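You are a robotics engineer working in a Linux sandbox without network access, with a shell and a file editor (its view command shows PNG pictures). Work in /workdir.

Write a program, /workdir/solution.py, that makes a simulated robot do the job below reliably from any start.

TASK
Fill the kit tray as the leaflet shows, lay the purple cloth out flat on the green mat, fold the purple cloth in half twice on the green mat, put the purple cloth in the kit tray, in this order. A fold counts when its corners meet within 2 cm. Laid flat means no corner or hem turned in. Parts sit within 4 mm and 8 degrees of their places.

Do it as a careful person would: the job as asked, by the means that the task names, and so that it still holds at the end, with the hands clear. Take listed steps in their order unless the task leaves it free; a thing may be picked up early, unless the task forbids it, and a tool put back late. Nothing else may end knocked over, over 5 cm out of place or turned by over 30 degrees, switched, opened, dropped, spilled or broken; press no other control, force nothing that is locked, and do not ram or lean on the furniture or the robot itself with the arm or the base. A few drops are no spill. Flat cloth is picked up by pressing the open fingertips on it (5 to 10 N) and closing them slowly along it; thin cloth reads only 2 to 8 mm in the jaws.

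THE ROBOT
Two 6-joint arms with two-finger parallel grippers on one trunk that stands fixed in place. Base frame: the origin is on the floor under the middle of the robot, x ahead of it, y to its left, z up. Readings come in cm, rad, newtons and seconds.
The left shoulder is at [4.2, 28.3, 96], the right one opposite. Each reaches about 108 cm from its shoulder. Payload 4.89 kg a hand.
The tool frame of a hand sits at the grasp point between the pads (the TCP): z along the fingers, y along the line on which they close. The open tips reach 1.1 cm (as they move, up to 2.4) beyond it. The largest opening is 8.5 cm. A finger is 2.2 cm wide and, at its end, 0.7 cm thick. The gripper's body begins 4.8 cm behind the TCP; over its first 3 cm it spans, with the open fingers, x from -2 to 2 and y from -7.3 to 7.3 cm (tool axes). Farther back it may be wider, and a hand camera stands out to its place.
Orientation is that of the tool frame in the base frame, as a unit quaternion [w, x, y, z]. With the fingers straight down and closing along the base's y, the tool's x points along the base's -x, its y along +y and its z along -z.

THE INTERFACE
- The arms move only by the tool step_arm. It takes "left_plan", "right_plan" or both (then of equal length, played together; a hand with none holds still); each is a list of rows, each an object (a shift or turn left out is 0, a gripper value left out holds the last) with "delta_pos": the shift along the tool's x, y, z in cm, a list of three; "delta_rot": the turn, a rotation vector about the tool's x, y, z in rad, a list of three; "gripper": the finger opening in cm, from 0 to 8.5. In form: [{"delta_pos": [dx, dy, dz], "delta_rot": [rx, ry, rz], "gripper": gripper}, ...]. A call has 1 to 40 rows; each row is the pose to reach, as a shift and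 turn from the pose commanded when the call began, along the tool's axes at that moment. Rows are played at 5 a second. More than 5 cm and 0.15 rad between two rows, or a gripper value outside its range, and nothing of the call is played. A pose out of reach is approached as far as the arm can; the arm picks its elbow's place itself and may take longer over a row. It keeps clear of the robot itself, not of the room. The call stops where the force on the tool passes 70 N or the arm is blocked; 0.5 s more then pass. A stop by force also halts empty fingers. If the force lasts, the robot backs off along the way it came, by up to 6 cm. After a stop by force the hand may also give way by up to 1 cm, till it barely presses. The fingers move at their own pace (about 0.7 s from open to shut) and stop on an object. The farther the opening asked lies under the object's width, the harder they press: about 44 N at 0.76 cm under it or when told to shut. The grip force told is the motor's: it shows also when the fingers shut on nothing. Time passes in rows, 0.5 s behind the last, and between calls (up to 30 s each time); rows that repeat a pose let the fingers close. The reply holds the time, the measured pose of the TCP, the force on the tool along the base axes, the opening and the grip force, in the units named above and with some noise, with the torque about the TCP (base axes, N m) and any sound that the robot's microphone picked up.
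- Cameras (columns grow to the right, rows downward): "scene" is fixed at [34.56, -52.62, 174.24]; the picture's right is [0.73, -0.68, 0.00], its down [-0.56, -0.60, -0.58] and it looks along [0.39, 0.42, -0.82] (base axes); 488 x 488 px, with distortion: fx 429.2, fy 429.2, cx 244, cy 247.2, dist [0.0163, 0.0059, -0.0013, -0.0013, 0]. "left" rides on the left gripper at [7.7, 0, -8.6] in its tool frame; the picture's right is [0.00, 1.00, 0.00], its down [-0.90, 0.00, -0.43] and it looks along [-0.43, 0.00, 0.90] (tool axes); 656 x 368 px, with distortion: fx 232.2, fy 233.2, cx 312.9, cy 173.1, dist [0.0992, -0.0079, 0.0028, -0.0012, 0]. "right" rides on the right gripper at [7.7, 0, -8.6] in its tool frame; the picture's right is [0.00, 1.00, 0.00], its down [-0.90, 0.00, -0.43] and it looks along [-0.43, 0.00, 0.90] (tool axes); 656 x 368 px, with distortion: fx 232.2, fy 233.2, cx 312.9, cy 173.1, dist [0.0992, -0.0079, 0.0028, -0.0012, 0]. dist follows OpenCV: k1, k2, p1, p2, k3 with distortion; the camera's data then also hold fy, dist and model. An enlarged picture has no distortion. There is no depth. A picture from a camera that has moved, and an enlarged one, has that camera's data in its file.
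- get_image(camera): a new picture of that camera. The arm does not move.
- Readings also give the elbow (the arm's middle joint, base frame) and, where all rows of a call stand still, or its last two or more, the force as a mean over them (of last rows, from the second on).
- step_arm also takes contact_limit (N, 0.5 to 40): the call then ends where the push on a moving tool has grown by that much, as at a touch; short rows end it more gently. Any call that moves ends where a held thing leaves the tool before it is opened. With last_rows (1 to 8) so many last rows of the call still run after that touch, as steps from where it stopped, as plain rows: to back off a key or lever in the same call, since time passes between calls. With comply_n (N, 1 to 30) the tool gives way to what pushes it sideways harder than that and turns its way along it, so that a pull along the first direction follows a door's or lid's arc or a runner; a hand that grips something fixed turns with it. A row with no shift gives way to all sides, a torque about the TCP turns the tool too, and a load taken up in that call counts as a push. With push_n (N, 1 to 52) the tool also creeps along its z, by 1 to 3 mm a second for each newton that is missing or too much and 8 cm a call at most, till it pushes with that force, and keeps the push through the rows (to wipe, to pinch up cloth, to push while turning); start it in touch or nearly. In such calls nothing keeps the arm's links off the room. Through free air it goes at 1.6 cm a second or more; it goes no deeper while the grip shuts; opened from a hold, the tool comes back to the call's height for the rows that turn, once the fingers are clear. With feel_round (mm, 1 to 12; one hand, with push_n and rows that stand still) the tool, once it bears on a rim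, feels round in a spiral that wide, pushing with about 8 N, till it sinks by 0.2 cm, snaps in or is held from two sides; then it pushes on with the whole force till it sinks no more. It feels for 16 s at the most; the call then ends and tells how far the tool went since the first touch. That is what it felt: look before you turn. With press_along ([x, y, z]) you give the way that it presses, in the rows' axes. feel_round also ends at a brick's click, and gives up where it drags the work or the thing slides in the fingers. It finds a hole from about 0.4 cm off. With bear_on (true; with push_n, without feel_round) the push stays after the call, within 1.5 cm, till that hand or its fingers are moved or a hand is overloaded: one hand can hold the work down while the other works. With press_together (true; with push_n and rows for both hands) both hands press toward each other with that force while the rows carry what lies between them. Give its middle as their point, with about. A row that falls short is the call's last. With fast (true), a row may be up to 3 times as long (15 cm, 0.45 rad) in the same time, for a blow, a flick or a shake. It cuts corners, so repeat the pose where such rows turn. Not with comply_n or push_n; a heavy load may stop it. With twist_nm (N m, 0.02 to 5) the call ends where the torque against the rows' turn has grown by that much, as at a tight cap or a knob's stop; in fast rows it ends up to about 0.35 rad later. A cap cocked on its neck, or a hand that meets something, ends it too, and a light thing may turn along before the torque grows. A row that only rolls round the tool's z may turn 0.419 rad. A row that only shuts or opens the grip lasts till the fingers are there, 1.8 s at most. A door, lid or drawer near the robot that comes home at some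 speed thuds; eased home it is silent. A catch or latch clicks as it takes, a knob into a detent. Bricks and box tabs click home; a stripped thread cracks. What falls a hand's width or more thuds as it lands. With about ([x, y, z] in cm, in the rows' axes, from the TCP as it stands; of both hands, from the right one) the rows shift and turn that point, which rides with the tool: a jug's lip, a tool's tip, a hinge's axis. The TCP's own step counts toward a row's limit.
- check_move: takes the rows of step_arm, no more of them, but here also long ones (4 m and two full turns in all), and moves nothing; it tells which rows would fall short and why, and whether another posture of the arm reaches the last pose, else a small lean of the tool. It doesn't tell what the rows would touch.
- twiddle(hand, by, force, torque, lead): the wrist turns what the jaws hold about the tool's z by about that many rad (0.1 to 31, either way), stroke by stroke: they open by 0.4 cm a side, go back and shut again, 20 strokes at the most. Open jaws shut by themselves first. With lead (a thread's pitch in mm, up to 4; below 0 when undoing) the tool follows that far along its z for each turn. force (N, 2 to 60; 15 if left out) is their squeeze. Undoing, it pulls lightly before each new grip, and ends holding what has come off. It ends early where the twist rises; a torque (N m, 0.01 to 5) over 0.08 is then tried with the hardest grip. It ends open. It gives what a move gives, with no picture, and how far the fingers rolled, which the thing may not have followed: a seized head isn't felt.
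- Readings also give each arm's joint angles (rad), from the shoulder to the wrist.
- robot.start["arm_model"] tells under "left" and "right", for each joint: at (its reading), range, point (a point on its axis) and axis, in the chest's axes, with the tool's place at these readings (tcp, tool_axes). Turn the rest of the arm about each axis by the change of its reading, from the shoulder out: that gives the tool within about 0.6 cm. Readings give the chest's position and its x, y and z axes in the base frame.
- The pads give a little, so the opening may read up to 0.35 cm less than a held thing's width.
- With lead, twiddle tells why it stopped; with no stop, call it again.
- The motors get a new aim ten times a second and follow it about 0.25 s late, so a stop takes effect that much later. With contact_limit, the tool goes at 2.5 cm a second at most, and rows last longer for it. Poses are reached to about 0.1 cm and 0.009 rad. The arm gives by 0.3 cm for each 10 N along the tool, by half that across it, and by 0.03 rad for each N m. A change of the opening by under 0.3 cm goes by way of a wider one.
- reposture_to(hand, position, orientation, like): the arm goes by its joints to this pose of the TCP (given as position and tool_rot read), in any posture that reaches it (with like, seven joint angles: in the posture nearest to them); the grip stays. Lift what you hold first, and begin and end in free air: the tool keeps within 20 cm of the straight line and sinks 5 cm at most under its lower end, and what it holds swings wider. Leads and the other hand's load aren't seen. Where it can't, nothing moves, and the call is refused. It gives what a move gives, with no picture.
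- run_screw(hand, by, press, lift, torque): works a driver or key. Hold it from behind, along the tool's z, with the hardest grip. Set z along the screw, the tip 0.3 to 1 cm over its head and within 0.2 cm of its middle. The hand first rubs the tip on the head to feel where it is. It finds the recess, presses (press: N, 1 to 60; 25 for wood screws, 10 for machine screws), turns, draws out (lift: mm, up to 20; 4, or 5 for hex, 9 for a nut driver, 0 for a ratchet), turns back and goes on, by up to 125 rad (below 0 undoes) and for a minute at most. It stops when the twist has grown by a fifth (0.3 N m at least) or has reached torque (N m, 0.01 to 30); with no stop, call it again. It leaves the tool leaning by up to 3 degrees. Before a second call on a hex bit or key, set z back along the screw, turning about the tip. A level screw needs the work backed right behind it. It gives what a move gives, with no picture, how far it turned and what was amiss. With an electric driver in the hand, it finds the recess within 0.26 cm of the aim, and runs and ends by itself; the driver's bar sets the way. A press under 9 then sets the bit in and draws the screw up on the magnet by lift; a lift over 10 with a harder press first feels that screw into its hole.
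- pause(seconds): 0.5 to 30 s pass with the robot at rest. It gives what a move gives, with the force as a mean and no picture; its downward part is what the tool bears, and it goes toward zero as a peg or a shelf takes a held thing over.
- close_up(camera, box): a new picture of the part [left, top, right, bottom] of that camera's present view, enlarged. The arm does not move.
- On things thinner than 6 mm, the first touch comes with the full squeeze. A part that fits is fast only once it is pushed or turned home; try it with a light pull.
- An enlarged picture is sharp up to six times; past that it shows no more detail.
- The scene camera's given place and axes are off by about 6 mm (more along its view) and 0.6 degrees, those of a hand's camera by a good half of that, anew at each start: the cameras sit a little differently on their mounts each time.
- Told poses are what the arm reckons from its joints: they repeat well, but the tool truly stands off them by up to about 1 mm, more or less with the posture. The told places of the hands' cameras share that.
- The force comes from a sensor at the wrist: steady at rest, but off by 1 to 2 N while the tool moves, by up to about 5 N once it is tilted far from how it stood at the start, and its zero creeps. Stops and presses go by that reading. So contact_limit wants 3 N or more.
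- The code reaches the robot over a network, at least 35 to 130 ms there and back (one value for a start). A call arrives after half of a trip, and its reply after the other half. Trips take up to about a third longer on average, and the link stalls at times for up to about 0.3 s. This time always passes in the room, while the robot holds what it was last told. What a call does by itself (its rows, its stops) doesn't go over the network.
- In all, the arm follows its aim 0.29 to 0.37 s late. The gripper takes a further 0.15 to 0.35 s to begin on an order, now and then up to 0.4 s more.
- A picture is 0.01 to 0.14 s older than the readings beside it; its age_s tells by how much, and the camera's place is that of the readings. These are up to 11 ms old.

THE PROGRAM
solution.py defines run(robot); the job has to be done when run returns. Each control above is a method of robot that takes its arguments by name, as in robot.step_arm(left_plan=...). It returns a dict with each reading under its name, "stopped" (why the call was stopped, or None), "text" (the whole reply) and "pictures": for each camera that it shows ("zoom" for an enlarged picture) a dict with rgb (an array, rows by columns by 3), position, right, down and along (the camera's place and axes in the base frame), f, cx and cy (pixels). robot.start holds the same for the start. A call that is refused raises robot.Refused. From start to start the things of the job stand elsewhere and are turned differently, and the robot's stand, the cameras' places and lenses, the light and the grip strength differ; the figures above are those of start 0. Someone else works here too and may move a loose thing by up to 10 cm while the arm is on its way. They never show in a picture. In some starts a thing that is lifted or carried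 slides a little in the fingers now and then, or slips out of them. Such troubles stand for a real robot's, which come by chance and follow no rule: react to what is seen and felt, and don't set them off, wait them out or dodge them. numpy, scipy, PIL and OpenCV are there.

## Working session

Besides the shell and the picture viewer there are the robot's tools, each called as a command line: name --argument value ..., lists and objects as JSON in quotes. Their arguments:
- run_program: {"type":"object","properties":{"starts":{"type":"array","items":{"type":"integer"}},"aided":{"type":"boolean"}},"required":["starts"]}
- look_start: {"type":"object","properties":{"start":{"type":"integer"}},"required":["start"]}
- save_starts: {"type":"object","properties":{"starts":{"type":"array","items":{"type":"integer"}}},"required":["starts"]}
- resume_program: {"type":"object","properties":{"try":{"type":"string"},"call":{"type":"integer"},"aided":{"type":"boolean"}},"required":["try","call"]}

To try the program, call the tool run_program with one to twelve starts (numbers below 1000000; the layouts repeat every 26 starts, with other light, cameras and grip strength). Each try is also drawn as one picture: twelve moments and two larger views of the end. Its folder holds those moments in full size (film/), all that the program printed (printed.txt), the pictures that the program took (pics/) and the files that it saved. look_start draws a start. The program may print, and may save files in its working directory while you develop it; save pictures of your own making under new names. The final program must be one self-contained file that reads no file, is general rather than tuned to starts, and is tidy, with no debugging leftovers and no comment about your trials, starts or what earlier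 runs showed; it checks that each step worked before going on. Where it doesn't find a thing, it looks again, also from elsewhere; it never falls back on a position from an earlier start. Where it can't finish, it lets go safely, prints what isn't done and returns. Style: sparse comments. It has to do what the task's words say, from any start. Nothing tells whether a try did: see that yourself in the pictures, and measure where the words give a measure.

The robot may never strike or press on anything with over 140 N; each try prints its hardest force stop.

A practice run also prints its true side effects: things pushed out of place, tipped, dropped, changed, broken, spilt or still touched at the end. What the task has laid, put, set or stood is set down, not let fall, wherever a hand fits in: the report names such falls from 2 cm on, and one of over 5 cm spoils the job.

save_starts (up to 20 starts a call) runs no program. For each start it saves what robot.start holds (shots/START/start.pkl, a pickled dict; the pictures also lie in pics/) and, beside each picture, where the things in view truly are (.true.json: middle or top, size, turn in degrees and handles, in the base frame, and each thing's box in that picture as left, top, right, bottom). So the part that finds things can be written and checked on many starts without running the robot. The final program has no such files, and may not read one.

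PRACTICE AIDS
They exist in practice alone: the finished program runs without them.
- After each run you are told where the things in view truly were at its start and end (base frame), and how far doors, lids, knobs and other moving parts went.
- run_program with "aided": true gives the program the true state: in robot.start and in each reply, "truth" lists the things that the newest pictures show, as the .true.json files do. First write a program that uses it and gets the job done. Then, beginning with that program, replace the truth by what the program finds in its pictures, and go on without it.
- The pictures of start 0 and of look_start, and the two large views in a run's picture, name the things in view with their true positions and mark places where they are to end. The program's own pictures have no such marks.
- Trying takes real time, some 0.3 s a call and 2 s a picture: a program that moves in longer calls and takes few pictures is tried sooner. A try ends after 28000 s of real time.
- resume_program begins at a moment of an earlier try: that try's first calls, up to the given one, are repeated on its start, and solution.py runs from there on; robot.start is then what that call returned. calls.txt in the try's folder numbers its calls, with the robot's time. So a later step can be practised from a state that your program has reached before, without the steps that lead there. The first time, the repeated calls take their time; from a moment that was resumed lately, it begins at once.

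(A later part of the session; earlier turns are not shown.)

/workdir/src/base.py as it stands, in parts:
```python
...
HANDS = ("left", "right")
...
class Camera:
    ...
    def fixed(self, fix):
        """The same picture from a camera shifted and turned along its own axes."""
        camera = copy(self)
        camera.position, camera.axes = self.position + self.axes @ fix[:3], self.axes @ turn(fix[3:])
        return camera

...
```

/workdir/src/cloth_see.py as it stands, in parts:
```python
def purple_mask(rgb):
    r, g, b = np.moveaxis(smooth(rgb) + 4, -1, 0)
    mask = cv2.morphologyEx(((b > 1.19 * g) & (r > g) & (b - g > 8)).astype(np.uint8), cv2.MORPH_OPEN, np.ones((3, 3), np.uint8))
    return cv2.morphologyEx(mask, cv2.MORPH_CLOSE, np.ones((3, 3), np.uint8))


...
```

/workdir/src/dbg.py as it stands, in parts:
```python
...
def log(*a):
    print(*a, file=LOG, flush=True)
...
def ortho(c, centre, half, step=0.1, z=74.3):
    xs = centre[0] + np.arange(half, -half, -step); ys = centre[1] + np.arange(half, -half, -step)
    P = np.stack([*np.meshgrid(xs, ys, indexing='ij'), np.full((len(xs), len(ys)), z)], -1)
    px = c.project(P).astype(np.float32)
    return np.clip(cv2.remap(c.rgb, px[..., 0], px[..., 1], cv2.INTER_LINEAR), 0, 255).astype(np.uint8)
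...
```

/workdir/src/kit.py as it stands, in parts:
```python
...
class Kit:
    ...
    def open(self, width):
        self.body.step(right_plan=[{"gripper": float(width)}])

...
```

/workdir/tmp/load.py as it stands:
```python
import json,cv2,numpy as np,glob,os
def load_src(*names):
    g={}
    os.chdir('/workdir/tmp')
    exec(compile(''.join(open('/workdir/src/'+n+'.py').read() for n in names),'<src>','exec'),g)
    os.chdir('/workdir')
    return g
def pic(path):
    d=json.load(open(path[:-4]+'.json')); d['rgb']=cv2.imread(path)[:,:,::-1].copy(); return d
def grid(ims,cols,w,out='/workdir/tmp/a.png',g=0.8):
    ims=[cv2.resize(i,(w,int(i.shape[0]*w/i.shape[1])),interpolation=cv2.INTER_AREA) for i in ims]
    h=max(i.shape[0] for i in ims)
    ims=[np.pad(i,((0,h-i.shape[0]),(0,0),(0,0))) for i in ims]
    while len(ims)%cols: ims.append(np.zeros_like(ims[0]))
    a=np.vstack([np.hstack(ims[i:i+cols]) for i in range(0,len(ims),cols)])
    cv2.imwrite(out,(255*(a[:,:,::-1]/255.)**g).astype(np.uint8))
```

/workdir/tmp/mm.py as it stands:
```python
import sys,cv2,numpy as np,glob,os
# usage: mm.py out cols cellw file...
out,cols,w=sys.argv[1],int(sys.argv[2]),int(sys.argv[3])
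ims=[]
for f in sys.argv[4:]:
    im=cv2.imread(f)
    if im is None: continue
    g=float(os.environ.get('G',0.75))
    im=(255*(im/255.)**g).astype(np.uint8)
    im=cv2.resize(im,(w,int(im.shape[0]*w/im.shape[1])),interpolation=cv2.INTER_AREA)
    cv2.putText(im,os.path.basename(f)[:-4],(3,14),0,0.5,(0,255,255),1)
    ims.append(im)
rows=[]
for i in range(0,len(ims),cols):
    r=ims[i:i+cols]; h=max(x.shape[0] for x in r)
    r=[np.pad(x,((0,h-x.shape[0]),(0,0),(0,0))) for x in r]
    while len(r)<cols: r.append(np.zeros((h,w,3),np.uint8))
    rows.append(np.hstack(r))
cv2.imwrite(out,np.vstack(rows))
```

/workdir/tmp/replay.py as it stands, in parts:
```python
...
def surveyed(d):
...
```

```bash
cd /workdir && for s in 24 1 2 3 4 5 7 8; do echo == $s $(tail -1 runs/037_start$s/log.txt | cut -c1-20); grep -E " look |taut|laid|slid|set down|barred" runs/037_start$s/log.txt | grep -v "close look" | sed -E 's/\[\[.*\]\]//; s/\|.*STOP.*//; s/\| [lr] p.*//' | awk '{printf "%s; ", $0} END {print ""}' | sed -E 's/\[ *[0-9]+\| *[0-9]+\]//g; s/\[ *[0-9]+ *; *//g; s/ area / a/g; s/ sides \[[^]]*\]//g; s/ look / L/g; s/ +/ /g' | cut -c1-2200; done; ls -la --time-style=full-iso runs/037_start*/log.txt
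```

```text
== 24 [ 6611| 2012] pinche
look 0.24 80.2 a205 off 3.28 ; L 0.32 77.6 a274 off 2.21 ; laid -1 True ; L 0.61 77.0 a524 off 1.93 ; slid ; L 0.59 76.4 a505 off 2.01 ; laid 1 True ; L 0.64 75.9 a531 off 0.63 ; slid ; L 0.88 75.9 a771 off 0.8 ; laid -1 True ; L 0.84 78.0 a733 off 1.43 ; laid 1 True ; L 0.72 76.1 a599 off 0.64 ; slid ; L 0.88 75.9 a780 off 0.93 ; laid -1 True ; L 0.84 77.7 a726 off 1.63 ; laid 1 True ; L 0.63 76.4 a528 off 0.91 ; slid ; L 0.86 75.7 a756 off 0.37 ; L 0.35 77.3 a303 off 1.7 ; laid 1 False ; L 0.48 77.5 a419 off 1.73 ; laid 1 True ; L 0.61 77.0 a504 off 1.75 ; slid ; L 0.96 76.1 a827 off 0.96 ; L 0.35 77.6 a299 off 1.06 ; L 0.37 77.1 a308 off 2.34 ; laid 1 False ; L 0.35 78.0 a286 off 2.1 ; laid -1 True ; L 0.29 77.9 a242 off 2.93 ; L 0.25 78.1 a213 off 1.26 ; laid 1 True ; L 0.37 78.0 a316 off 2.29 ; laid -1 False ; L 0.56 77.3 a483 off 1.39 ; laid 1 True ; L 0.63 76.5 a521 off 1.43 ; slid ; L 0.96 76.2 a836 off 1.39 ; laid 1 True ; L 0.64 75.7 a536 off 0.54 ; slid ; L 0.92 76.2 a804 off 1.52 ; L 0.9 76.2 a789 off 1.65 ; L 0.42 77.4 a355 off 2.45 ; L 0.28 78.1 a225 off 3.14 ; L 0.35 77.9 a281 off 2.17 ; laid -1 False ; L 0.26 78.3 a213 off 1.55 ; laid 1 False ; L 0.42 77.0 a365 off inf ; set down ['right'] ; L 0.2 81.3 a195 off 2.39 ; L 0.45 77.7 a394 off 3.48 ; laid -1 False ; L 0.29 80.0 a253 off 1.48 ; laid 1 False ; L 0.87 76.0 a756 off 1.21 ; set down ['left'] ; L 0.4 77.8 a339 off 1.37 ; L 0.46 78.4 a391 off 1.66 ; laid -1 False ; L 0.22 79.8 a179 off 1.87 ; 
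== 1 [ 5899| 1674] pinche
look 0.24 79.8 a201 off 3.64 ; L 0.47 77.9 a404 off 3.72 ; laid 1 True ; L 0.6 77.8 a444 off 1.37 ; laid -1 True ; L 0.82 76.9 a601 off 2.68 ; laid 1 False ; L 0.77 77.9 a679 off 1.25 ; laid -1 True ; L 0.78 78.1 a669 off 2.43 ; laid 1 False ; L 0.87 77.1 a756 off 1.28 ; L 0.33 77.8 a286 off 1.26 ; L 0.34 78.0 a285 off 2.35 ; L 0.28 79.5 a234 off 2.53 ; L 0.35 79.0 a301 off 2.09 ; laid 1 True ; L 0.64 77.3 a426 off 1.59 ; laid -1 True ; L 0.65 77.3 a515 off 1.16 ; laid 1 True ; L 0.62 77.2 a421 off 1.64 ; laid -1 True ; L 0.56 76.6 a441 off 1.32 ; laid 1 True ; L 0.67 76.0 a448 off 0.94 ; laid -1 True ; L 0.5 77.7 a410 off 1.87 ; L 0.51 77.8 a435 off 1.8 ; laid 1 False ; L 0.63 76.5 a548 off 0.93 ; laid 1 True ; L 0.65 76.1 a437 off 0.77 ; laid -1 True ; L 0.57 77.1 a462 off 0.86 ; laid 1 True ; L 0.67 76.3 a459 off 0.71 ; laid -1 True ; L 0.6 75.8 a475 off 1.11 ; L 0.5 77.3 a426 off 1.18 ; laid 1 False ; L 0.79 76.7 a695 off 1.59 ; laid -1 True ; L 0.79 77.1 a684 off 2.73 ; laid 1 True ; L 0.67 76.9 a462 off 0.53 ; laid -1 True ; L 0.58 76.5 a471 off 0.72 ; laid 1 True ; L 0.63 76.1 a443 off 1.0 ; L 0.36 77.3 a306 off 2.56 ; laid -1 True ; L 0.68 77.4 a589 off 2.14 ; L 0.66 77.2 a544 off 2.13 ; laid 1 True ; L 0.69 76.9 a472 off 1.57 ; laid -1 True ; L 0.54 76.7 a459 off 1.21 ; laid 1 True ; L 0.69 76.0 a464 off 0.73 ; L 0.4 77.2 a339 off 2.9 ; laid -1 True ; L 0.65 78.4 a539 off 2.14 ; laid 1 False ; L 0.76 76.9 a655 off 1.78 ; L 0.76 76.9 a655 off 1.78 ; L 0.76 76.9 a657 off 1.78 ; 
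== 2 [ 5867| 1742] laid 1
 L 0.28 80.3 a249 off 3.38 ; L 0.27 78.2 a227 off 2.31 ; laid -1 True ; L 0.42 78.3 a354 off 1.66 ; L 0.45 77.9 a385 off 2.06 ; laid 1 False ; L 0.78 77.7 a683 off 1.97 ; laid -1 True ; L 0.86 76.8 a752 off 0.89 ; laid 1 True ; L 0.64 77.4 a534 off 2.03 ; slid ; L 0.89 76.6 a779 off 1.01 ; laid -1 True ; L 0.75 77.5 a652 off 1.91 ; laid 1 True ; L 0.62 76.7 a509 off 1.89 ; slid ; L 0.9 76.0 a781 off 2.02 ; laid -1 True ; L 0.86 76.9 a748 off 1.91 ; L 0.87 76.5 a757 off 1.45 ; L 0.42 77.9 a359 off 3.49 ; laid -1 False ; L 0.43 77.7 a376 off 1.4 ; laid 1 False ; L 0.74 77.5 a638 off 2.63 ; laid 1 True ; L 0.63 76.5 a530 off 0.86 ; slid ; L 0.93 76.4 a808 off 0.45 ; laid -1 True ; L 0.8 77.5 a691 off 1.72 ; laid 1 False ; L 0.84 76.9 a734 off 2.12 ; L 0.85 76.2 a736 off 1.54 ; laid -1 True ; L 0.75 77.3 a646 off 2.47 ; L 0.46 77.8 a399 off 1.73 ; laid 1 False ; L 0.75 76.7 a644 off 1.45 ; laid -1 True ; L 0.76 76.3 a665 off 0.68 ; laid 1 True ; L 0.64 76.6 a531 off 2.18 ; slid ; L 0.94 76.0 a810 off 1.77 ; laid -1 True ; L 0.8 77.8 a692 off 1.79 ; L 0.79 77.5 a677 off 2.19 ; laid 1 True ; L 0.67 75.7 a560 off 0.86 ; slid ; L 0.96 75.6 a824 off 0.88 ; laid -1 True ; L 0.79 77.8 a684 off 2.86 ; L 0.39 77.8 a334 off 2.05 ; laid 1 True ; L 0.59 77.1 a484 off 1.41 ; slid ; L 0.78 77.1 a684 off 2.16 ; L 0.77 76.9 a673 off 1.9 ; laid -1 False ; L 0.41 78.4 a355 off 1.13 ; laid 1 True ; L 0.67 76.4 a564 off 1.26 ; slid ; L 0.96 76.3 a840 off 0.98 ; laid -1 True ; L 0.83 77.3 a734 off 1.15 ; laid 1 True ; 
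== 3 [ 6418| 1783] laid 1
look 0.22 80.1 a197 off 4.59 ; L 0.39 77.5 a333 off 2.7 ; laid 1 False ; L 0.49 77.5 a433 off 2.06 ; laid -1 False ; L 0.25 79.4 a211 off 2.99 ; laid 1 False ; L 0.37 79.0 a315 off 2.38 ; laid -1 False ; L 0.17 79.0 a140 off 1.91 ; L 0.28 79.0 a224 off 1.83 ; laid 1 True ; L 0.39 77.4 a318 off 1.83 ; laid 1 False ; L 0.59 76.4 a504 off 1.42 ; laid 1 True ; L 0.63 75.9 a524 off 0.79 ; slid ; L 0.97 75.6 a839 off 0.71 ; laid -1 True ; L 0.83 77.3 a714 off 1.54 ; laid 1 True ; L 0.65 76.5 a542 off 1.46 ; slid ; L 0.89 76.0 a785 off 1.08 ; laid -1 True ; L 0.86 77.7 a741 off 1.71 ; laid 1 True ; L 0.67 76.1 a545 off 1.33 ; slid ; L 0.92 76.1 a796 off 1.2 ; L 0.49 77.3 a427 off 3.2 ; laid -1 True ; L 0.65 77.8 a565 off 2.34 ; laid 1 False ; L 0.85 77.7 a740 off 1.62 ; laid -1 True ; L 0.91 76.8 a783 off 1.64 ; laid 1 True ; L 0.67 75.1 a558 off 0.57 ; slid ; L 0.98 75.4 a846 off 0.76 ; laid double ; L 0.5 75.9 a430 off 0.41 ; laid double ; L 0.27 76.8 a230 off 0.67 ; L 0.25 78.5 a203 off 1.77 ; L 0.41 78.5 a362 off 2.86 ; laid -1 True ; L 0.73 77.1 a643 off 1.94 ; laid 1 False ; L 0.72 77.8 a628 off 2.25 ; laid 1 False ; L 0.81 77.7 a704 off 1.17 ; L 0.41 77.3 a353 off 2.01 ; L 0.33 78.5 a273 off 2.73 ; L 0.34 79.1 a286 off 2.83 ; L 0.4 78.1 a342 off 3.46 ; laid 1 False ; L 0.7 77.1 a603 off 1.43 ; laid 1 True ; L 0.69 76.5 a571 off 0.35 ; slid ; L 0.79 76.2 a691 off 0.83 ; set down ['right'] ; L 0.45 77.2 a389 off 2.79 ; L 0.32 78.1 a255 off 1.32 ; laid -1 False ; L 0.27 78.9 a219 off 2.35 ; laid 1 False ; 
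== 4 [ 6919| 1953] laid -
look 0.33 80.8 a278 off 3.09 ; L 0.5 77.6 a427 off 2.4 ; laid 1 False ; L 0.54 76.8 a454 off 2.22 ; laid -1 False ; L 0.27 79.1 a220 off 2.61 ; L 0.32 77.1 a271 off 2.24 ; laid 1 True ; L 0.61 76.2 a505 off 0.85 ; slid ; L 0.82 76.7 a730 off 0.44 ; L 0.41 76.6 a340 off 1.48 ; L 0.37 77.1 a307 off 0.9 ; laid -1 False ; L 0.37 78.3 a315 off 2.18 ; L 0.37 77.3 a308 off 1.68 ; laid 1 False ; L 0.57 77.4 a508 off 3.69 ; L 0.47 77.6 a402 off 2.06 ; L 0.31 78.2 a267 off 3.16 ; laid 1 False ; L 0.38 78.6 a326 off 1.45 ; laid 1 False ; L 0.37 77.2 a306 off 2.75 ; laid 1 False ; L 0.37 79.1 a313 off 1.95 ; laid -1 False ; L 0.24 77.7 a193 off 1.64 ; laid 1 False ; L 0.44 78.0 a391 off 1.33 ; laid -1 False ; L 0.54 78.6 a474 off 2.14 ; laid 1 False ; L 0.8 76.7 a692 off 0.99 ; laid -1 True ; L 0.72 77.4 a631 off 1.07 ; laid 1 True ; L 0.63 77.1 a535 off 1.16 ; slid ; L 0.84 76.0 a738 off 0.59 ; laid -1 False ; L 0.56 78.3 a485 off 1.35 ; laid 1 True ; L 0.67 75.8 a567 off 0.68 ; slid ; L 0.93 75.8 a815 off 0.54 ; laid -1 True ; L 0.78 77.2 a697 off 1.06 ; laid 1 True ; L 0.67 75.8 a573 off 0.53 ; slid ; L 0.85 76.0 a748 off 0.48 ; laid -1 True ; L 0.8 76.8 a709 off 1.04 ; laid 1 True ; L 0.65 76.1 a544 off 0.65 ; slid ; L 0.83 76.2 a736 off 0.67 ; L 0.54 77.3 a482 off 3.03 ; L 0.39 77.7 a338 off 2.26 ; L 0.3 77.7 a256 off 4.04 ; laid -1 False ; L 0.33 78.4 a271 off 1.41 ; laid 1 False ; L 0.45 76.8 a381 off 1.55 ; laid -1 False ; L 0.28 78.4 a232 off 1.99 ; laid 1 False ; L 0.22 78.3 a185 off 2.61 ; laid -1 False ; 
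== 5 [ 2334| 683] locate
 L 0.23 80.0 a193 off 3.12 ; L 0.31 77.4 a262 off 3.25 ; laid -1 False ; L 0.2 78.6 a165 off 2.09 ; L 0.22 78.0 a197 off 1.84 ; laid 1 False ; L 0.74 77.2 a636 off 1.95 ; laid -1 True ; L 0.87 76.3 a753 off 0.72 ; laid 1 True ; L 0.69 75.1 a578 off 0.45 ; slid ; L 0.98 75.1 a852 off 0.34 ; laid double ; L 0.49 75.6 a433 off 0.23 ; laid double ; L 0.26 76.6 a225 off 0.99 ; 
== 7 [ 6291| 1784] laid 1
look 0.31 79.9 a274 off 3.13 ; L 0.36 78.6 a311 off 2.1 ; laid -1 True ; L 0.6 77.3 a527 off 2.19 ; laid 1 False ; L 0.83 77.0 a727 off 1.79 ; laid -1 True ; L 0.84 78.2 a728 off 1.81 ; laid 1 True ; L 0.68 75.0 a571 off 0.7 ; slid ; L 0.97 75.8 a851 off 0.34 ; laid double ; L 0.51 75.8 a433 off 0.31 ; laid double ; L 0.28 77.4 a232 off 2.74 ; L 0.36 78.3 a314 off 1.95 ; laid -1 True ; L 0.43 77.3 a374 off 1.37 ; laid 1 True ; L 0.53 77.1 a446 off 1.95 ; slid ; L 0.78 77.7 a672 off 2.12 ; laid -1 False ; L 0.52 78.5 a435 off 0.96 ; laid 1 True ; L 0.67 75.5 a567 off 0.86 ; slid ; L 0.96 75.5 a840 off 1.14 ; L 0.49 79.6 a434 off 3.68 ; L 0.54 77.5 a472 off 4.17 ; laid -1 False ; L 0.4 80.5 a347 off 3.4 ; laid 1 False ; L 0.71 77.9 a624 off 1.48 ; L 0.44 76.9 a375 off 1.83 ; L 0.5 78.5 a434 off 2.24 ; laid -1 True ; L 0.55 77.6 a482 off 2.55 ; laid 1 False ; L 0.72 77.9 a633 off 1.05 ; laid -1 True ; L 0.79 76.8 a695 off 2.19 ; laid 1 False ; L 0.81 77.7 a706 off 1.28 ; laid -1 False ; L 0.46 78.4 a394 off 1.15 ; laid 1 False ; L 0.77 76.8 a670 off 1.34 ; L 0.33 77.1 a279 off 2.19 ; L 0.33 78.8 a283 off 2.26 ; laid 1 False ; L 0.47 77.1 a410 off 1.17 ; L 0.42 78.1 a378 off 2.6 ; L 0.39 79.2 a353 off 2.65 ; laid -1 False ; L 0.47 78.2 a405 off 1.07 ; laid 1 False ; L 0.81 77.2 a702 off 1.23 ; laid -1 True ; L 0.74 77.6 a641 off 1.08 ; laid 1 False ; L 0.77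 77.2 a672 off 0.98 ; laid -1 True ; L 0.75 77.2 a647 off 1.59 ; laid 1 False ; L 0.77 77.6 a674 off 1.31 ; L 0.32 78.0 a264 off 2.63 ; laid 1 False ; 
== 8 [ 6679| 1815] laid -
 L 0.25 80.7 a224 off 2.09 ; L 0.31 80.4 a239 off 1.47 ; L 0.43 77.4 a363 off 3.05 ; laid 1 True ; L 0.56 77.5 a308 off 1.55 ; laid -1 False ; L 0.38 78.5 a105 off 0.69 ; laid 1 True ; L 0.67 77.6 a381 off 1.04 ; laid -1 False ; L 0.37 77.4 a200 off 2.43 ; L 0.39 77.8 a315 off 2.0 ; L 0.38 77.7 a314 off 1.64 ; L 0.39 78.0 a332 off 2.39 ; laid 1 True ; L 0.4 77.4 a323 off 2.14 ; L 0.34 78.4 a267 off 2.34 ; L 0.38 77.1 a320 off 2.91 ; laid 1 False ; L 0.41 77.2 a360 off 1.1 ; laid -1 True ; L 0.89 76.6 a563 off 1.35 ; laid 1 True ; L 0.68 74.9 a333 off 0.26 ; L 0.39 79.9 a333 off 2.42 ; L 0.44 77.4 a376 off 2.93 ; laid 1 False ; L 0.74 77.3 a634 off 1.06 ; laid -1 True ; L 0.87 77.5 a575 off 0.35 ; laid 1 True ; L 0.61 77.0 a282 off 2.35 ; laid -1 True ; L 0.56 77.5 a337 off 0.75 ; laid 1 True ; L 0.66 76.4 a324 off 1.42 ; L 0.42 77.5 a358 off 3.26 ; laid -1 False ; L 0.25 78.5 a132 off 1.37 ; laid 1 False ; L 0.74 77.9 a658 off 1.4 ; laid -1 True ; L 0.84 77.7 a584 off 0.81 ; laid 1 True ; L 0.63 75.7 a306 off 1.3 ; laid -1 True ; L 0.58 77.4 a370 off 1.23 ; laid 1 True ; L 0.64 77.0 a308 off 0.73 ; L 0.39 78.2 a336 off 1.58 ; laid -1 False ; L 0.32 79.3 a204 off 1.82 ; laid 1 False ; L 0.69 77.1 a584 off 0.95 ; L 0.7 77.1 a605 off 1.05 ; laid -1 False ; L 0.52 77.0 a328 off 0.72 ; laid 1 True ; L 0.62 77.0 a304 off 1.02 ; laid -1 True ; L 0.55 77.0 a338 off 0.76 ; L 0.41 78.9 a345 off 1.87 ; laid 1 False ; L 0.41 77.1 a345 off 2.27 ; L 0.27 78.8 a236 off 2.67 ; laid -1 False ; 
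-rw-r--r-- 1 agent agent 43879 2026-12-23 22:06:55.174640353 +0000 runs/037_start1/log.txt
-rw-r--r-- 1 agent agent 39954 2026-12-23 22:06:22.622638980 +0000 runs/037_start2/log.txt
-rw-r--r-- 1 agent agent 43078 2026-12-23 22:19:33.236134734 +0000 runs/037_start24/log.txt
-rw-r--r-- 1 agent agent 41281 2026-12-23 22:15:33.442662213 +0000 runs/037_start3/log.txt
-rw-r--r-- 1 agent agent 45532 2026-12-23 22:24:38.196590169 +0000 runs/037_start4/log.txt
-rw-r--r-- 1 agent agent 16287 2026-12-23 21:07:29.770489971 +0000 runs/037_start5/log.txt
-rw-r--r-- 1 agent agent 45597 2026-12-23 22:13:26.803455041 +0000 runs/037_start7/log.txt
-rw-r--r-- 1 agent agent 42571 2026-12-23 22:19:54.318673216 +0000 runs/037_start8/log.txt
```

```bash
cd /workdir && ls runs/037_start2/v*.png | head -24 | xargs python3 tmp/mm.py tmp/m.png 6 330 && nproc
```

```text
2
```

View /workdir/tmp/m.png

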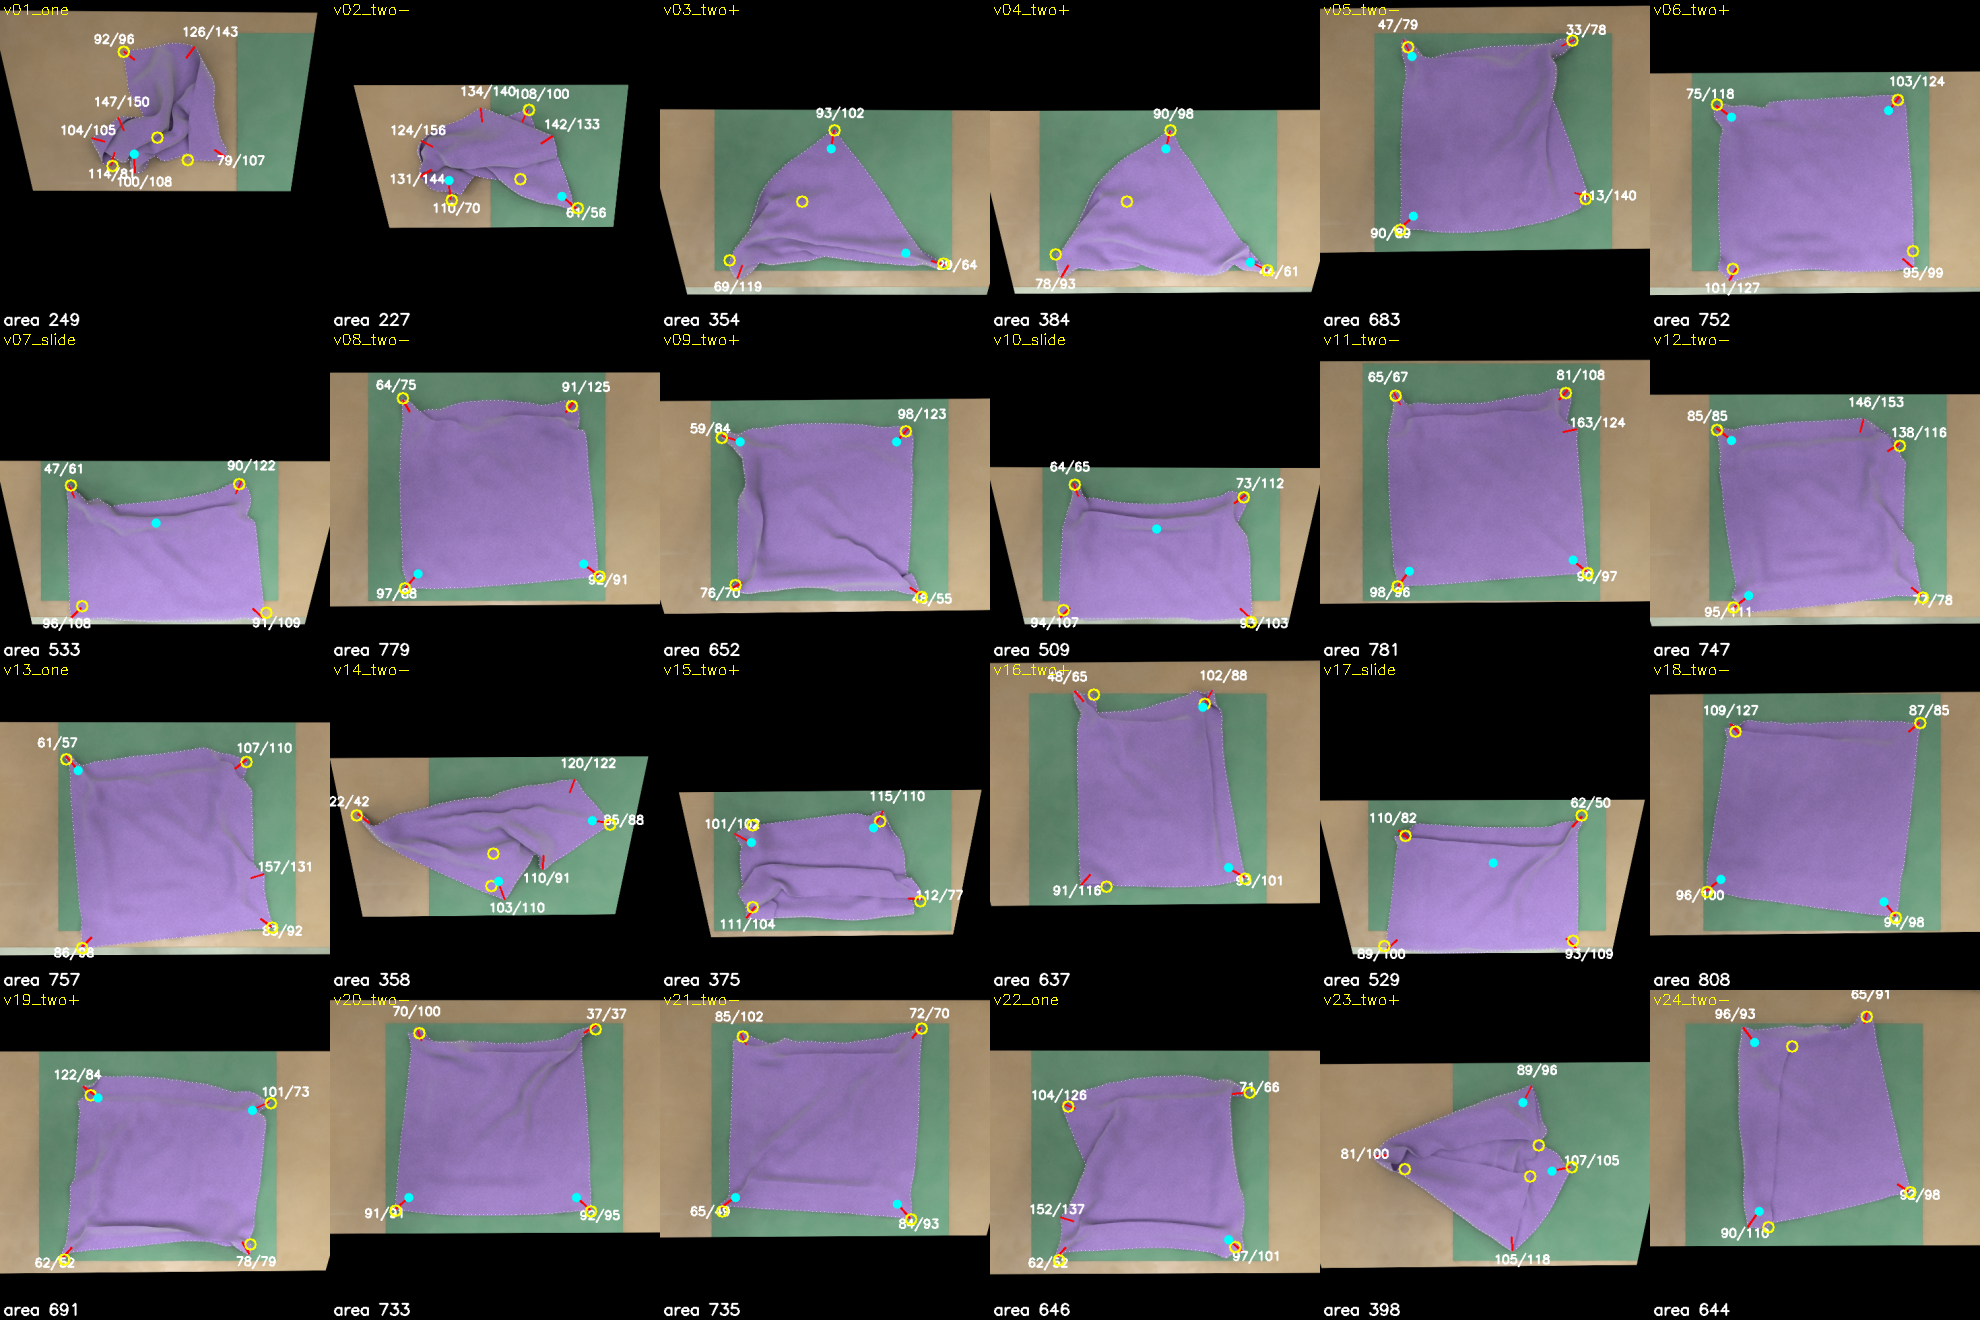

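```bash
cd /workdir && (ls runs/037_start8/v*.png | sed -n '3,8p;15,20p'; ls runs/037_start1/v*.png | sed -n '2,7p'; ls runs/037_start24/v*.png | sed -n '3,11p'; ls runs/037_start4/v*.png | sed -n '7,8p;23p') | xargs python3 tmp/mm.py tmp/m.png 6 330; grep -E "fold|laid double|hanging|stow|in tray|pinched|look" runs/037_start3/log.txt | grep -B3 -A9 -m1 hanging | cut -c1-250;  grep -E "fold|laid double|hanging|stow|in tray|pinched|look" runs/037_start7/log.txt | grep -B3 -A9 -m1 hanging | cut -c1-250
```

```text
[ 3630| 1107] look [[61.5, 16.2, 63.8], [80.2, 16.6, 74.3], [80.6, -12.1, 75.1], [61.2, -11.1, 65.9]] 0.67 75.1 area 558 off 0.57 sides [19.07, 29.01, 19.59, 28.56] 
[ 3674| 1124] look [[66.0, 17.2, 74.6], [95.4, 15.7, 74.3], [93.7, -13.5, 75.0], [64.8, -10.4, 74.3]] 0.98 75.4 area 846 off 0.76 sides [28.86, 29.16, 29.13, 29.33] 
[ 3736| 1142] pinched [[-93.0, 0.0], [87.0, 0.0]]  | l p[80.6, 14.2, 78.8] F[-0.4, 1.1, -0.2] o0.25 g25.2 | r p[79.2, -10.3, 78.7] F[0.8, 1.6, 0.0] o0.25 g26.0
[ 3758| 1146] hanging 0.62 [[81.0, 16.6, 78.8], [81.2, 16.4, 78.9], [80.1, -12.7, 79.0], [79.6, -11.2, 79.8]] | STOP row 4 (right hand): touch | l p[80.7, 14.8, 94.7] F[-0.8, -1.0, -0.4] o0.25 g25.3 | r p[79.1, -10.8, 94.6] F[0.2, 3.3, -0.6] o0.25 g2
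[ 3793| 1151] laid double  | l p[66.6, 14.2, 78.1] F[0.1, 1.0, 0.5] o0.25 g25.6 | r p[66.6, -11.1, 78.2] F[1.0, 1.2, 0.0] o0.25 g26.2
[ 3818| 1164] look [[79.0, 16.3, 74.5], [79.7, 15.9, 74.4], [79.5, -13.2, 75.4], [76.9, -11.0, 75.7]] 0.5 75.9 area 430 off 0.41 sides [14.45, 29.82, 14.39, 29.52] 
[ 3879| 1178] pinched [[0.0, 0.0], [0.0, 40.0]]  | l p[77.9, 1.0, 78.6] F[-0.6, 0.9, -0.6] o0.32 g23.4 | r p[67.3, 0.8, 78.4] F[1.0, 2.2, -1.6] o0.22 g25.9
[ 3915| 1182] hanging -0.52 [[79.7, 2.2, 78.8], [79.4, 2.3, 79.0], [79.2, -1.0, 79.3], [77.2, -0.9, 80.8]] | STOP row 4 (left hand): touch | l p[78.2, 1.1, 94.6] F[-2.7, 1.0, -0.8] o0.32 g23.5 | r p[67.0, 0.9, 94.7] F[2.7, 1.7, -1.7] o0.22 g25.6
[ 3986| 1188] laid double  | l p[79.1, -5.6, 77.9] F[-0.7, 1.2, 1.0] o0.32 g24.1 | r p[68.2, -5.5, 77.9] F[1.2, 3.0, 1.5] o0.22 g25.7
[ 4015| 1198] look [[80.9, 7.6, 74.3], [80.7, 7.8, 75.1], [80.7, 4.3, 74.3], [77.8, 4.8, 74.3]] 0.27 76.8 area 230 off 0.67 sides [15.06, 16.22, 14.64, 14.86] 
[ 4082| 1212] pinched [[1.0, 0.0]]  | r p[73.9, -6.2, 78.5] F[0.4, 1.5, -0.5] o0.32 g25.8
[ 4102| 1216] hanging [[80.5, -6.1, 90.0], [78.7, -4.1, 90.4], [80.3, -9.3, 91.8], [77.3, -7.1, 91.9]]  | r p[73.9, -6.1, 105.7] F[0.2, 1.8, -0.9] o0.32 g25.6
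[ 4165| 1224] stowed -86 -176  | r p[68.8, -42.4, 77.8] F[1.4, 2.1, 1.0] o0.32 g26.2
[ 1523|  554] look [[59.2, 26.6, 65.6], [60.0, -1.3, 64.1], [80.1, -3.2, 74.3], [81.3, 25.6, 74.6]] 0.68 75.0 area 571 off 0.7 sides [29.24, 18.74, 28.6, 20.63] 
[ 1566|  571] look [[65.9, 26.0, 75.0], [65.9, -2.4, 75.8], [94.9, -3.5, 74.3], [95.2, 25.8, 74.4]] 0.97 75.8 area 851 off 0.34 sides [29.23, 29.11, 28.94, 29.5] 
[ 1630|  590] pinched [[-91.0, 0.0], [89.0, 0.0]]  | l p[80.2, 23.7, 78.3] F[0.6, -0.4, -1.5] o0.24 g23.2 | r p[79.9, -0.9, 78.4] F[0.6, -0.3, -0.6] o0.24 g22.9
[ 1647|  593] hanging 0.47 [[79.1, 25.9, 79.0], [78.9, -2.6, 78.8], [80.3, -3.5, 78.8], [81.2, 25.7, 78.8]] | STOP row 4 (left hand): touch | l p[80.2, 24.2, 94.5] F[0.5, -2.1, -1.4] o0.24 g22.8 | r p[79.9, -1.4, 94.4] F[0.8, 1.6, -0.2] o0.24 g22.7
[ 1675|  598] laid double  | l p[66.5, 24.2, 77.9] F[0.9, -0.8, -1.0] o0.24 g22.5 | r p[66.5, -1.1, 78.0] F[0.8, -0.3, -0.1] o0.24 g23.0
[ 1698|  611] look [[78.8, 26.3, 74.6], [79.2, -3.1, 74.3], [79.7, -3.3, 74.3], [79.5, 26.1, 74.6]] 0.51 75.8 area 433 off 0.31 sides [29.87, 14.58, 29.69, 14.49] 
[ 1784|  630] pinched [[1.0, 0.0], [1.0, 40.0]]  | l p[77.7, 11.1, 78.5] F[-0.3, -0.7, -1.3] o0.4 g3.9 | r p[66.9, 10.7, 78.3] F[1.8, -0.6, -0.8] o0.32 g13.5
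[ 1804|  633] hanging -0.13 [[77.1, 10.6, 77.6], [74.8, 11.2, 78.0], [76.9, 10.4, 78.8], [78.7, 11.8, 78.6]] | STOP row 4 (right hand): touch | l p[78.1, 11.0, 94.4] F[0.4, -0.4, -1.6] o0.36 g3.3 | r p[66.4, 10.8, 94.6] F[1.1, -1.5, -0.6] o0.32 g13.3
[ 1843|  640] laid double  | l p[79.2, 0.1, 77.8] F[0.4, -0.2, 0.4] o0.44 g4.7 | r p[68.0, 0.0, 77.6] F[1.5, 0.0, 0.8] o0.32 g13.7
[ 1871|  650] look [[79.3, 14.0, 74.3], [76.1, 13.6, 74.5], [78.0, 12.4, 74.4], [80.4, 13.6, 74.3]] 0.28 77.4 area 232 off 2.74 sides [17.68, 15.44, 14.64, 15.06] 
[ 1925|  663] pinched [[-45.0, 0.0]]  | l p[67.9, 11.9, 78.5] F[0.3, -0.7, -1.4] o0.24 g22.8
[ 1976|  677] look [[72.5, 28.0, 74.8], [78.5, 12.0, 74.3], [84.9, 12.6, 74.3], [79.3, 29.3, 74.3]] 0.36 78.3 area 314 off 1.95 sides [32.55, 15.82, 21.09, 12.39] 
[ 2047|  693] pinched [[-74.0, 0.0], [30.0, 0.0]]  | l p[78.8, 38.2, 78.5] F[0.8, -0.6, -1.6] o0.96 g22.0 | r p[74.0, 15.1, 78.7] F[0.3, -0.2, -0.2] o0.4 g22.5
```

View /workdir/tmp/m.png

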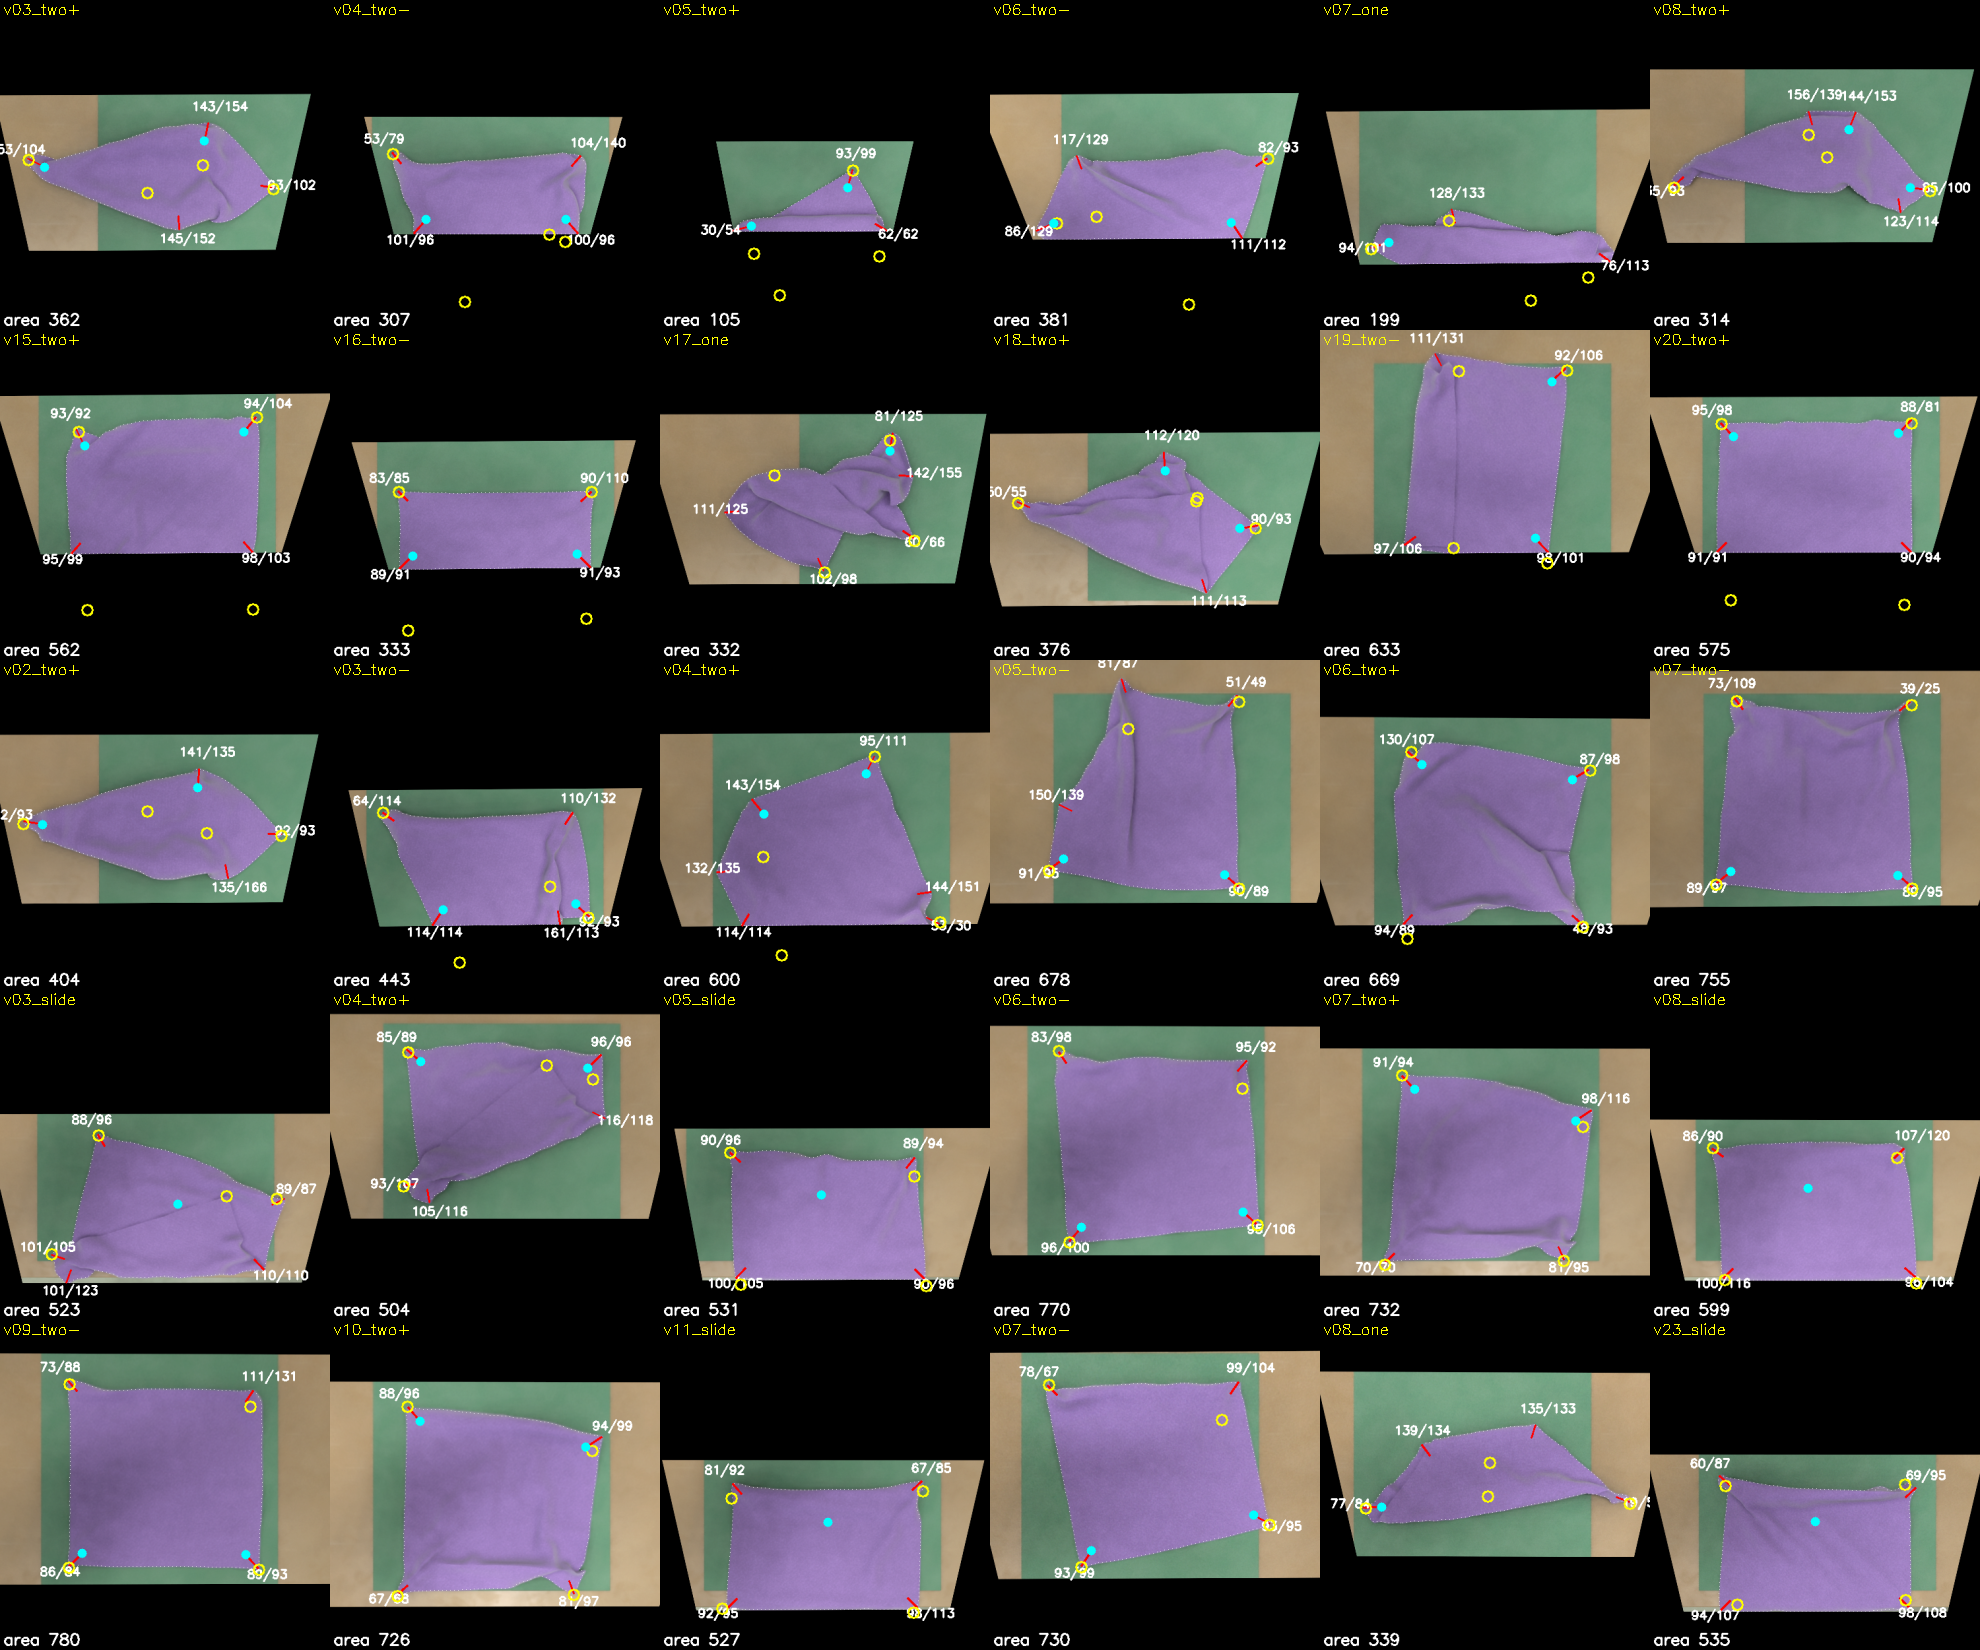

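```bash
cd /workdir && cat tmp/replay.py | head -40; ls runs/037_start24/pics | sed -n '100,125p'; sed -n '150,175p' runs/037_start24/calls.txt | cut -c1-200
```

```text
import sys,pickle,time; sys.path.insert(0,'/workdir/tmp')
from load import *
g=load_src('base','dbg','see','find','kit','cloth_see','cloth_act'); globals().update(g)
np.set_printoptions(precision=2,suppress=True,linewidth=170)
def things(s):
    T={}
    for f in glob.glob(f'/workdir/shots/{s%26}/pics/*.true.json'):
        for x in json.load(open(f))['things']: T[x['name']+('_top' if 'top' in x else '')]=x
    return T
def surveyed(d):
    c=d+'/survey.pkl'
    if os.path.exists(c):
        gains,fixes,foot,axes=pickle.load(open(c,'rb')); return gains,fixes,Place(foot,axes)
    fs=[f for f in sorted(glob.glob(d+'/pics/*.png')) if '/000_' not in f][:14]
    gains={};views=[]
    for f in fs:
        h=f[:-4].split('_')[-1]; p=pic(f)
        if h not in gains: gains[h]=white_balance(p['rgb'].astype(np.float32))
        views.append((h,Camera(p,gains[h])))
    mat,fixes=calibrate(views,guess_mat(views[0][1]))
    pickle.dump((gains,fixes,mat.foot,mat.axes),open(c,'wb'))
    return gains,fixes,mat
def cam(d,n,hand='right'):
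    gains,fixes,mat=surveyed(d)
    f=glob.glob(f'{d}/pics/{n:03d}_*.png')[0]
    return Camera(pic(f),gains[hand]).fixed(fixes[hand])
def overlay(c,place,edges,slope,span=0.3,sides=None,k=3):
    im=cv2.resize(np.clip(c.rgb,0,255).astype(np.uint8),None,fx=k,fy=k,interpolation=cv2.INTER_CUBIC)
    P=lambda q:tuple(int(v*16) for v in (q+0.5)*k-0.5)
    for q in c.project(place(edges(place.local(c.position))[:,:3])): cv2.circle(im,P(q),16,(255,0,0),-1,cv2.LINE_AA,4)
    for q in find_edges(c,place,edges,span,slope,sides).pixels: cv2.circle(im,P(q),16,(0,255,255),-1,cv2.LINE_AA,4)
    return im
199_zoom.png
203_zoom.json
203_zoom.png
208_zoom.json
208_zoom.png
215_zoom.json
215_zoom.png
218_right.json
218_right.png
221_zoom.json
221_zoom.png
224_zoom.json
224_zoom.png
235_right.json
235_right.png
238_zoom.json
238_zoom.png
242_zoom.json
242_zoom.png
247_zoom.json
247_zoom.png
253_zoom.json
253_zoom.png
257_right.json
257_right.png
267_right.json
150 276.4 s step_arm
151 277.5 s step_arm
152 278.7 s step_arm
153 285.1 s step_arm
154 286.7 s step_arm
155 290.4 s step_arm
156 295.7 s step_arm
157 297.0 s step_arm
158 298.4 s step_arm
159 299.8 s step_arm
160 300.8 s step_arm
161 303.4 s step_arm
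162 303.5 s get_image
163 306.2 s step_arm
164 306.4 s get_image
165 308.1 s step_arm
166 309.3 s step_arm
167 309.4 s close_up
168 310.5 s step_arm
169 314.4 s step_arm
170 314.5 s close_up
171 316.1 s step_arm
172 318.2 s step_arm
173 321.8 s step_arm
174 325.2 s step_arm
175 325.3 s close_up
```

```bash
cd /workdir && cat > tmp/looks.py <<'EOF'
import sys,re,ast; sys.path.insert(0,'/workdir/tmp')
from replay import *
def looks(d):
    calls=[l.split() for l in open(d+'/calls.txt') if l[0].isdigit()]
    pc=[(int(c[0]),float(c[1]),c[3]) for c in calls if c[3] in('get_image','close_up')]
    fs=sorted([f for f in glob.glob(d+'/pics/*.png') if '/000_' not in f],key=lambda f:int(os.path.basename(f).split('_')[0]))
    pc=pc[len(pc)-len(fs):]
    out=[];prev=''
    for l in open(d+'/log.txt'):
        m=re.match(r'\[ *\d+\| *(\d+)\] (look|in tray) (\[\[.*?\]\]) (\S+) (\S+) area (\d+)',l)
        if m:
            t=float(m[1]); k=min((i for i in range(len(pc)) if pc[i][2]=='close_up'),key=lambda i:abs(pc[i][1]-t-0.3))
            hand=fs[k-1][:-4].split('_')[-1]
            out.append(SimpleNamespace(call=pc[k][0],t=t,f=fs[k],hand=hand if hand in HANDS else 'left',own=np.array(ast.literal_eval(m[3])),open=float(m[4]),top=float(m[5]),area=int(m[6]),prev=prev,d=d,line=l))
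        elif l[0]=='[' and ('laid' in l or 'slid' in l or 'swept' in l): prev=l.split('] ',1)[1].split('|')[0].strip()
    return out
def camera(k):
    gains,fixes,mat=surveyed(k.d)
    return Camera(pic(k.f),gains[k.hand]).fixed(fixes[k.hand]),mat
def show(k,half=19,step=0.06,centre=None):
    c,mat=camera(k); centre=mat.foot[:2] if centre is None else centre
    im=ortho(c,centre,half,step).astype(np.float32)
    m=purple_mask(im)>0; mean=np.median(im[m],0) if m.any() else 128
    g=cv2.GaussianBlur(im,(0,0),1.2)
    im=np.where(m[...,None],np.clip(mean*0.9+ (g-mean)*3.0,0,255),im).astype(np.uint8).copy()
    for p in k.own:
        q=(int((centre[1]+half-p[1])/step),int((centre[0]+half-p[0])/step))
        cv2.circle(im,q,6,(255,255,0),2); cv2.putText(im,'%.1f'%(p[2]-74.2),(q[0]-15,q[1]+25),0,0.6,(255,255,255),2)
    cv2.putText(im,f"{k.d.split('/')[-1]}@{k.call} {k.open} top{k.top-74.2:.1f} a{k.area} {k.prev}",(5,im.shape[0]-10),0,0.65,(255,255,255),2)
    return im[:,:,::-1]
def grid(ims,cols,w,out='/workdir/tmp/m.png'):
    ims=[cv2.resize(i,(w,w*i.shape[0]//i.shape[1]),interpolation=cv2.INTER_AREA) for i in ims]
    while len(ims)%cols: ims.append(np.zeros_like(ims[0]))
    cv2.imwrite(out,np.vstack([np.hstack(ims[i:i+cols]) for i in range(0,len(ims),cols)]))
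EOF
cat > tmp/t19.py <<'EOF'
from looks import *
ks=[k for s in (24,2,3,4,7) for k in looks(f'/workdir/runs/037_start{s}') if k.prev=='slid' and k.open>0.8]
ks=[k for i,k in enumerate(ks)]
print(len(ks))
grid([show(k) for k in ks[:20]],5,400)
EOF
cd tmp && python3 t19.py
```

```text
24
```

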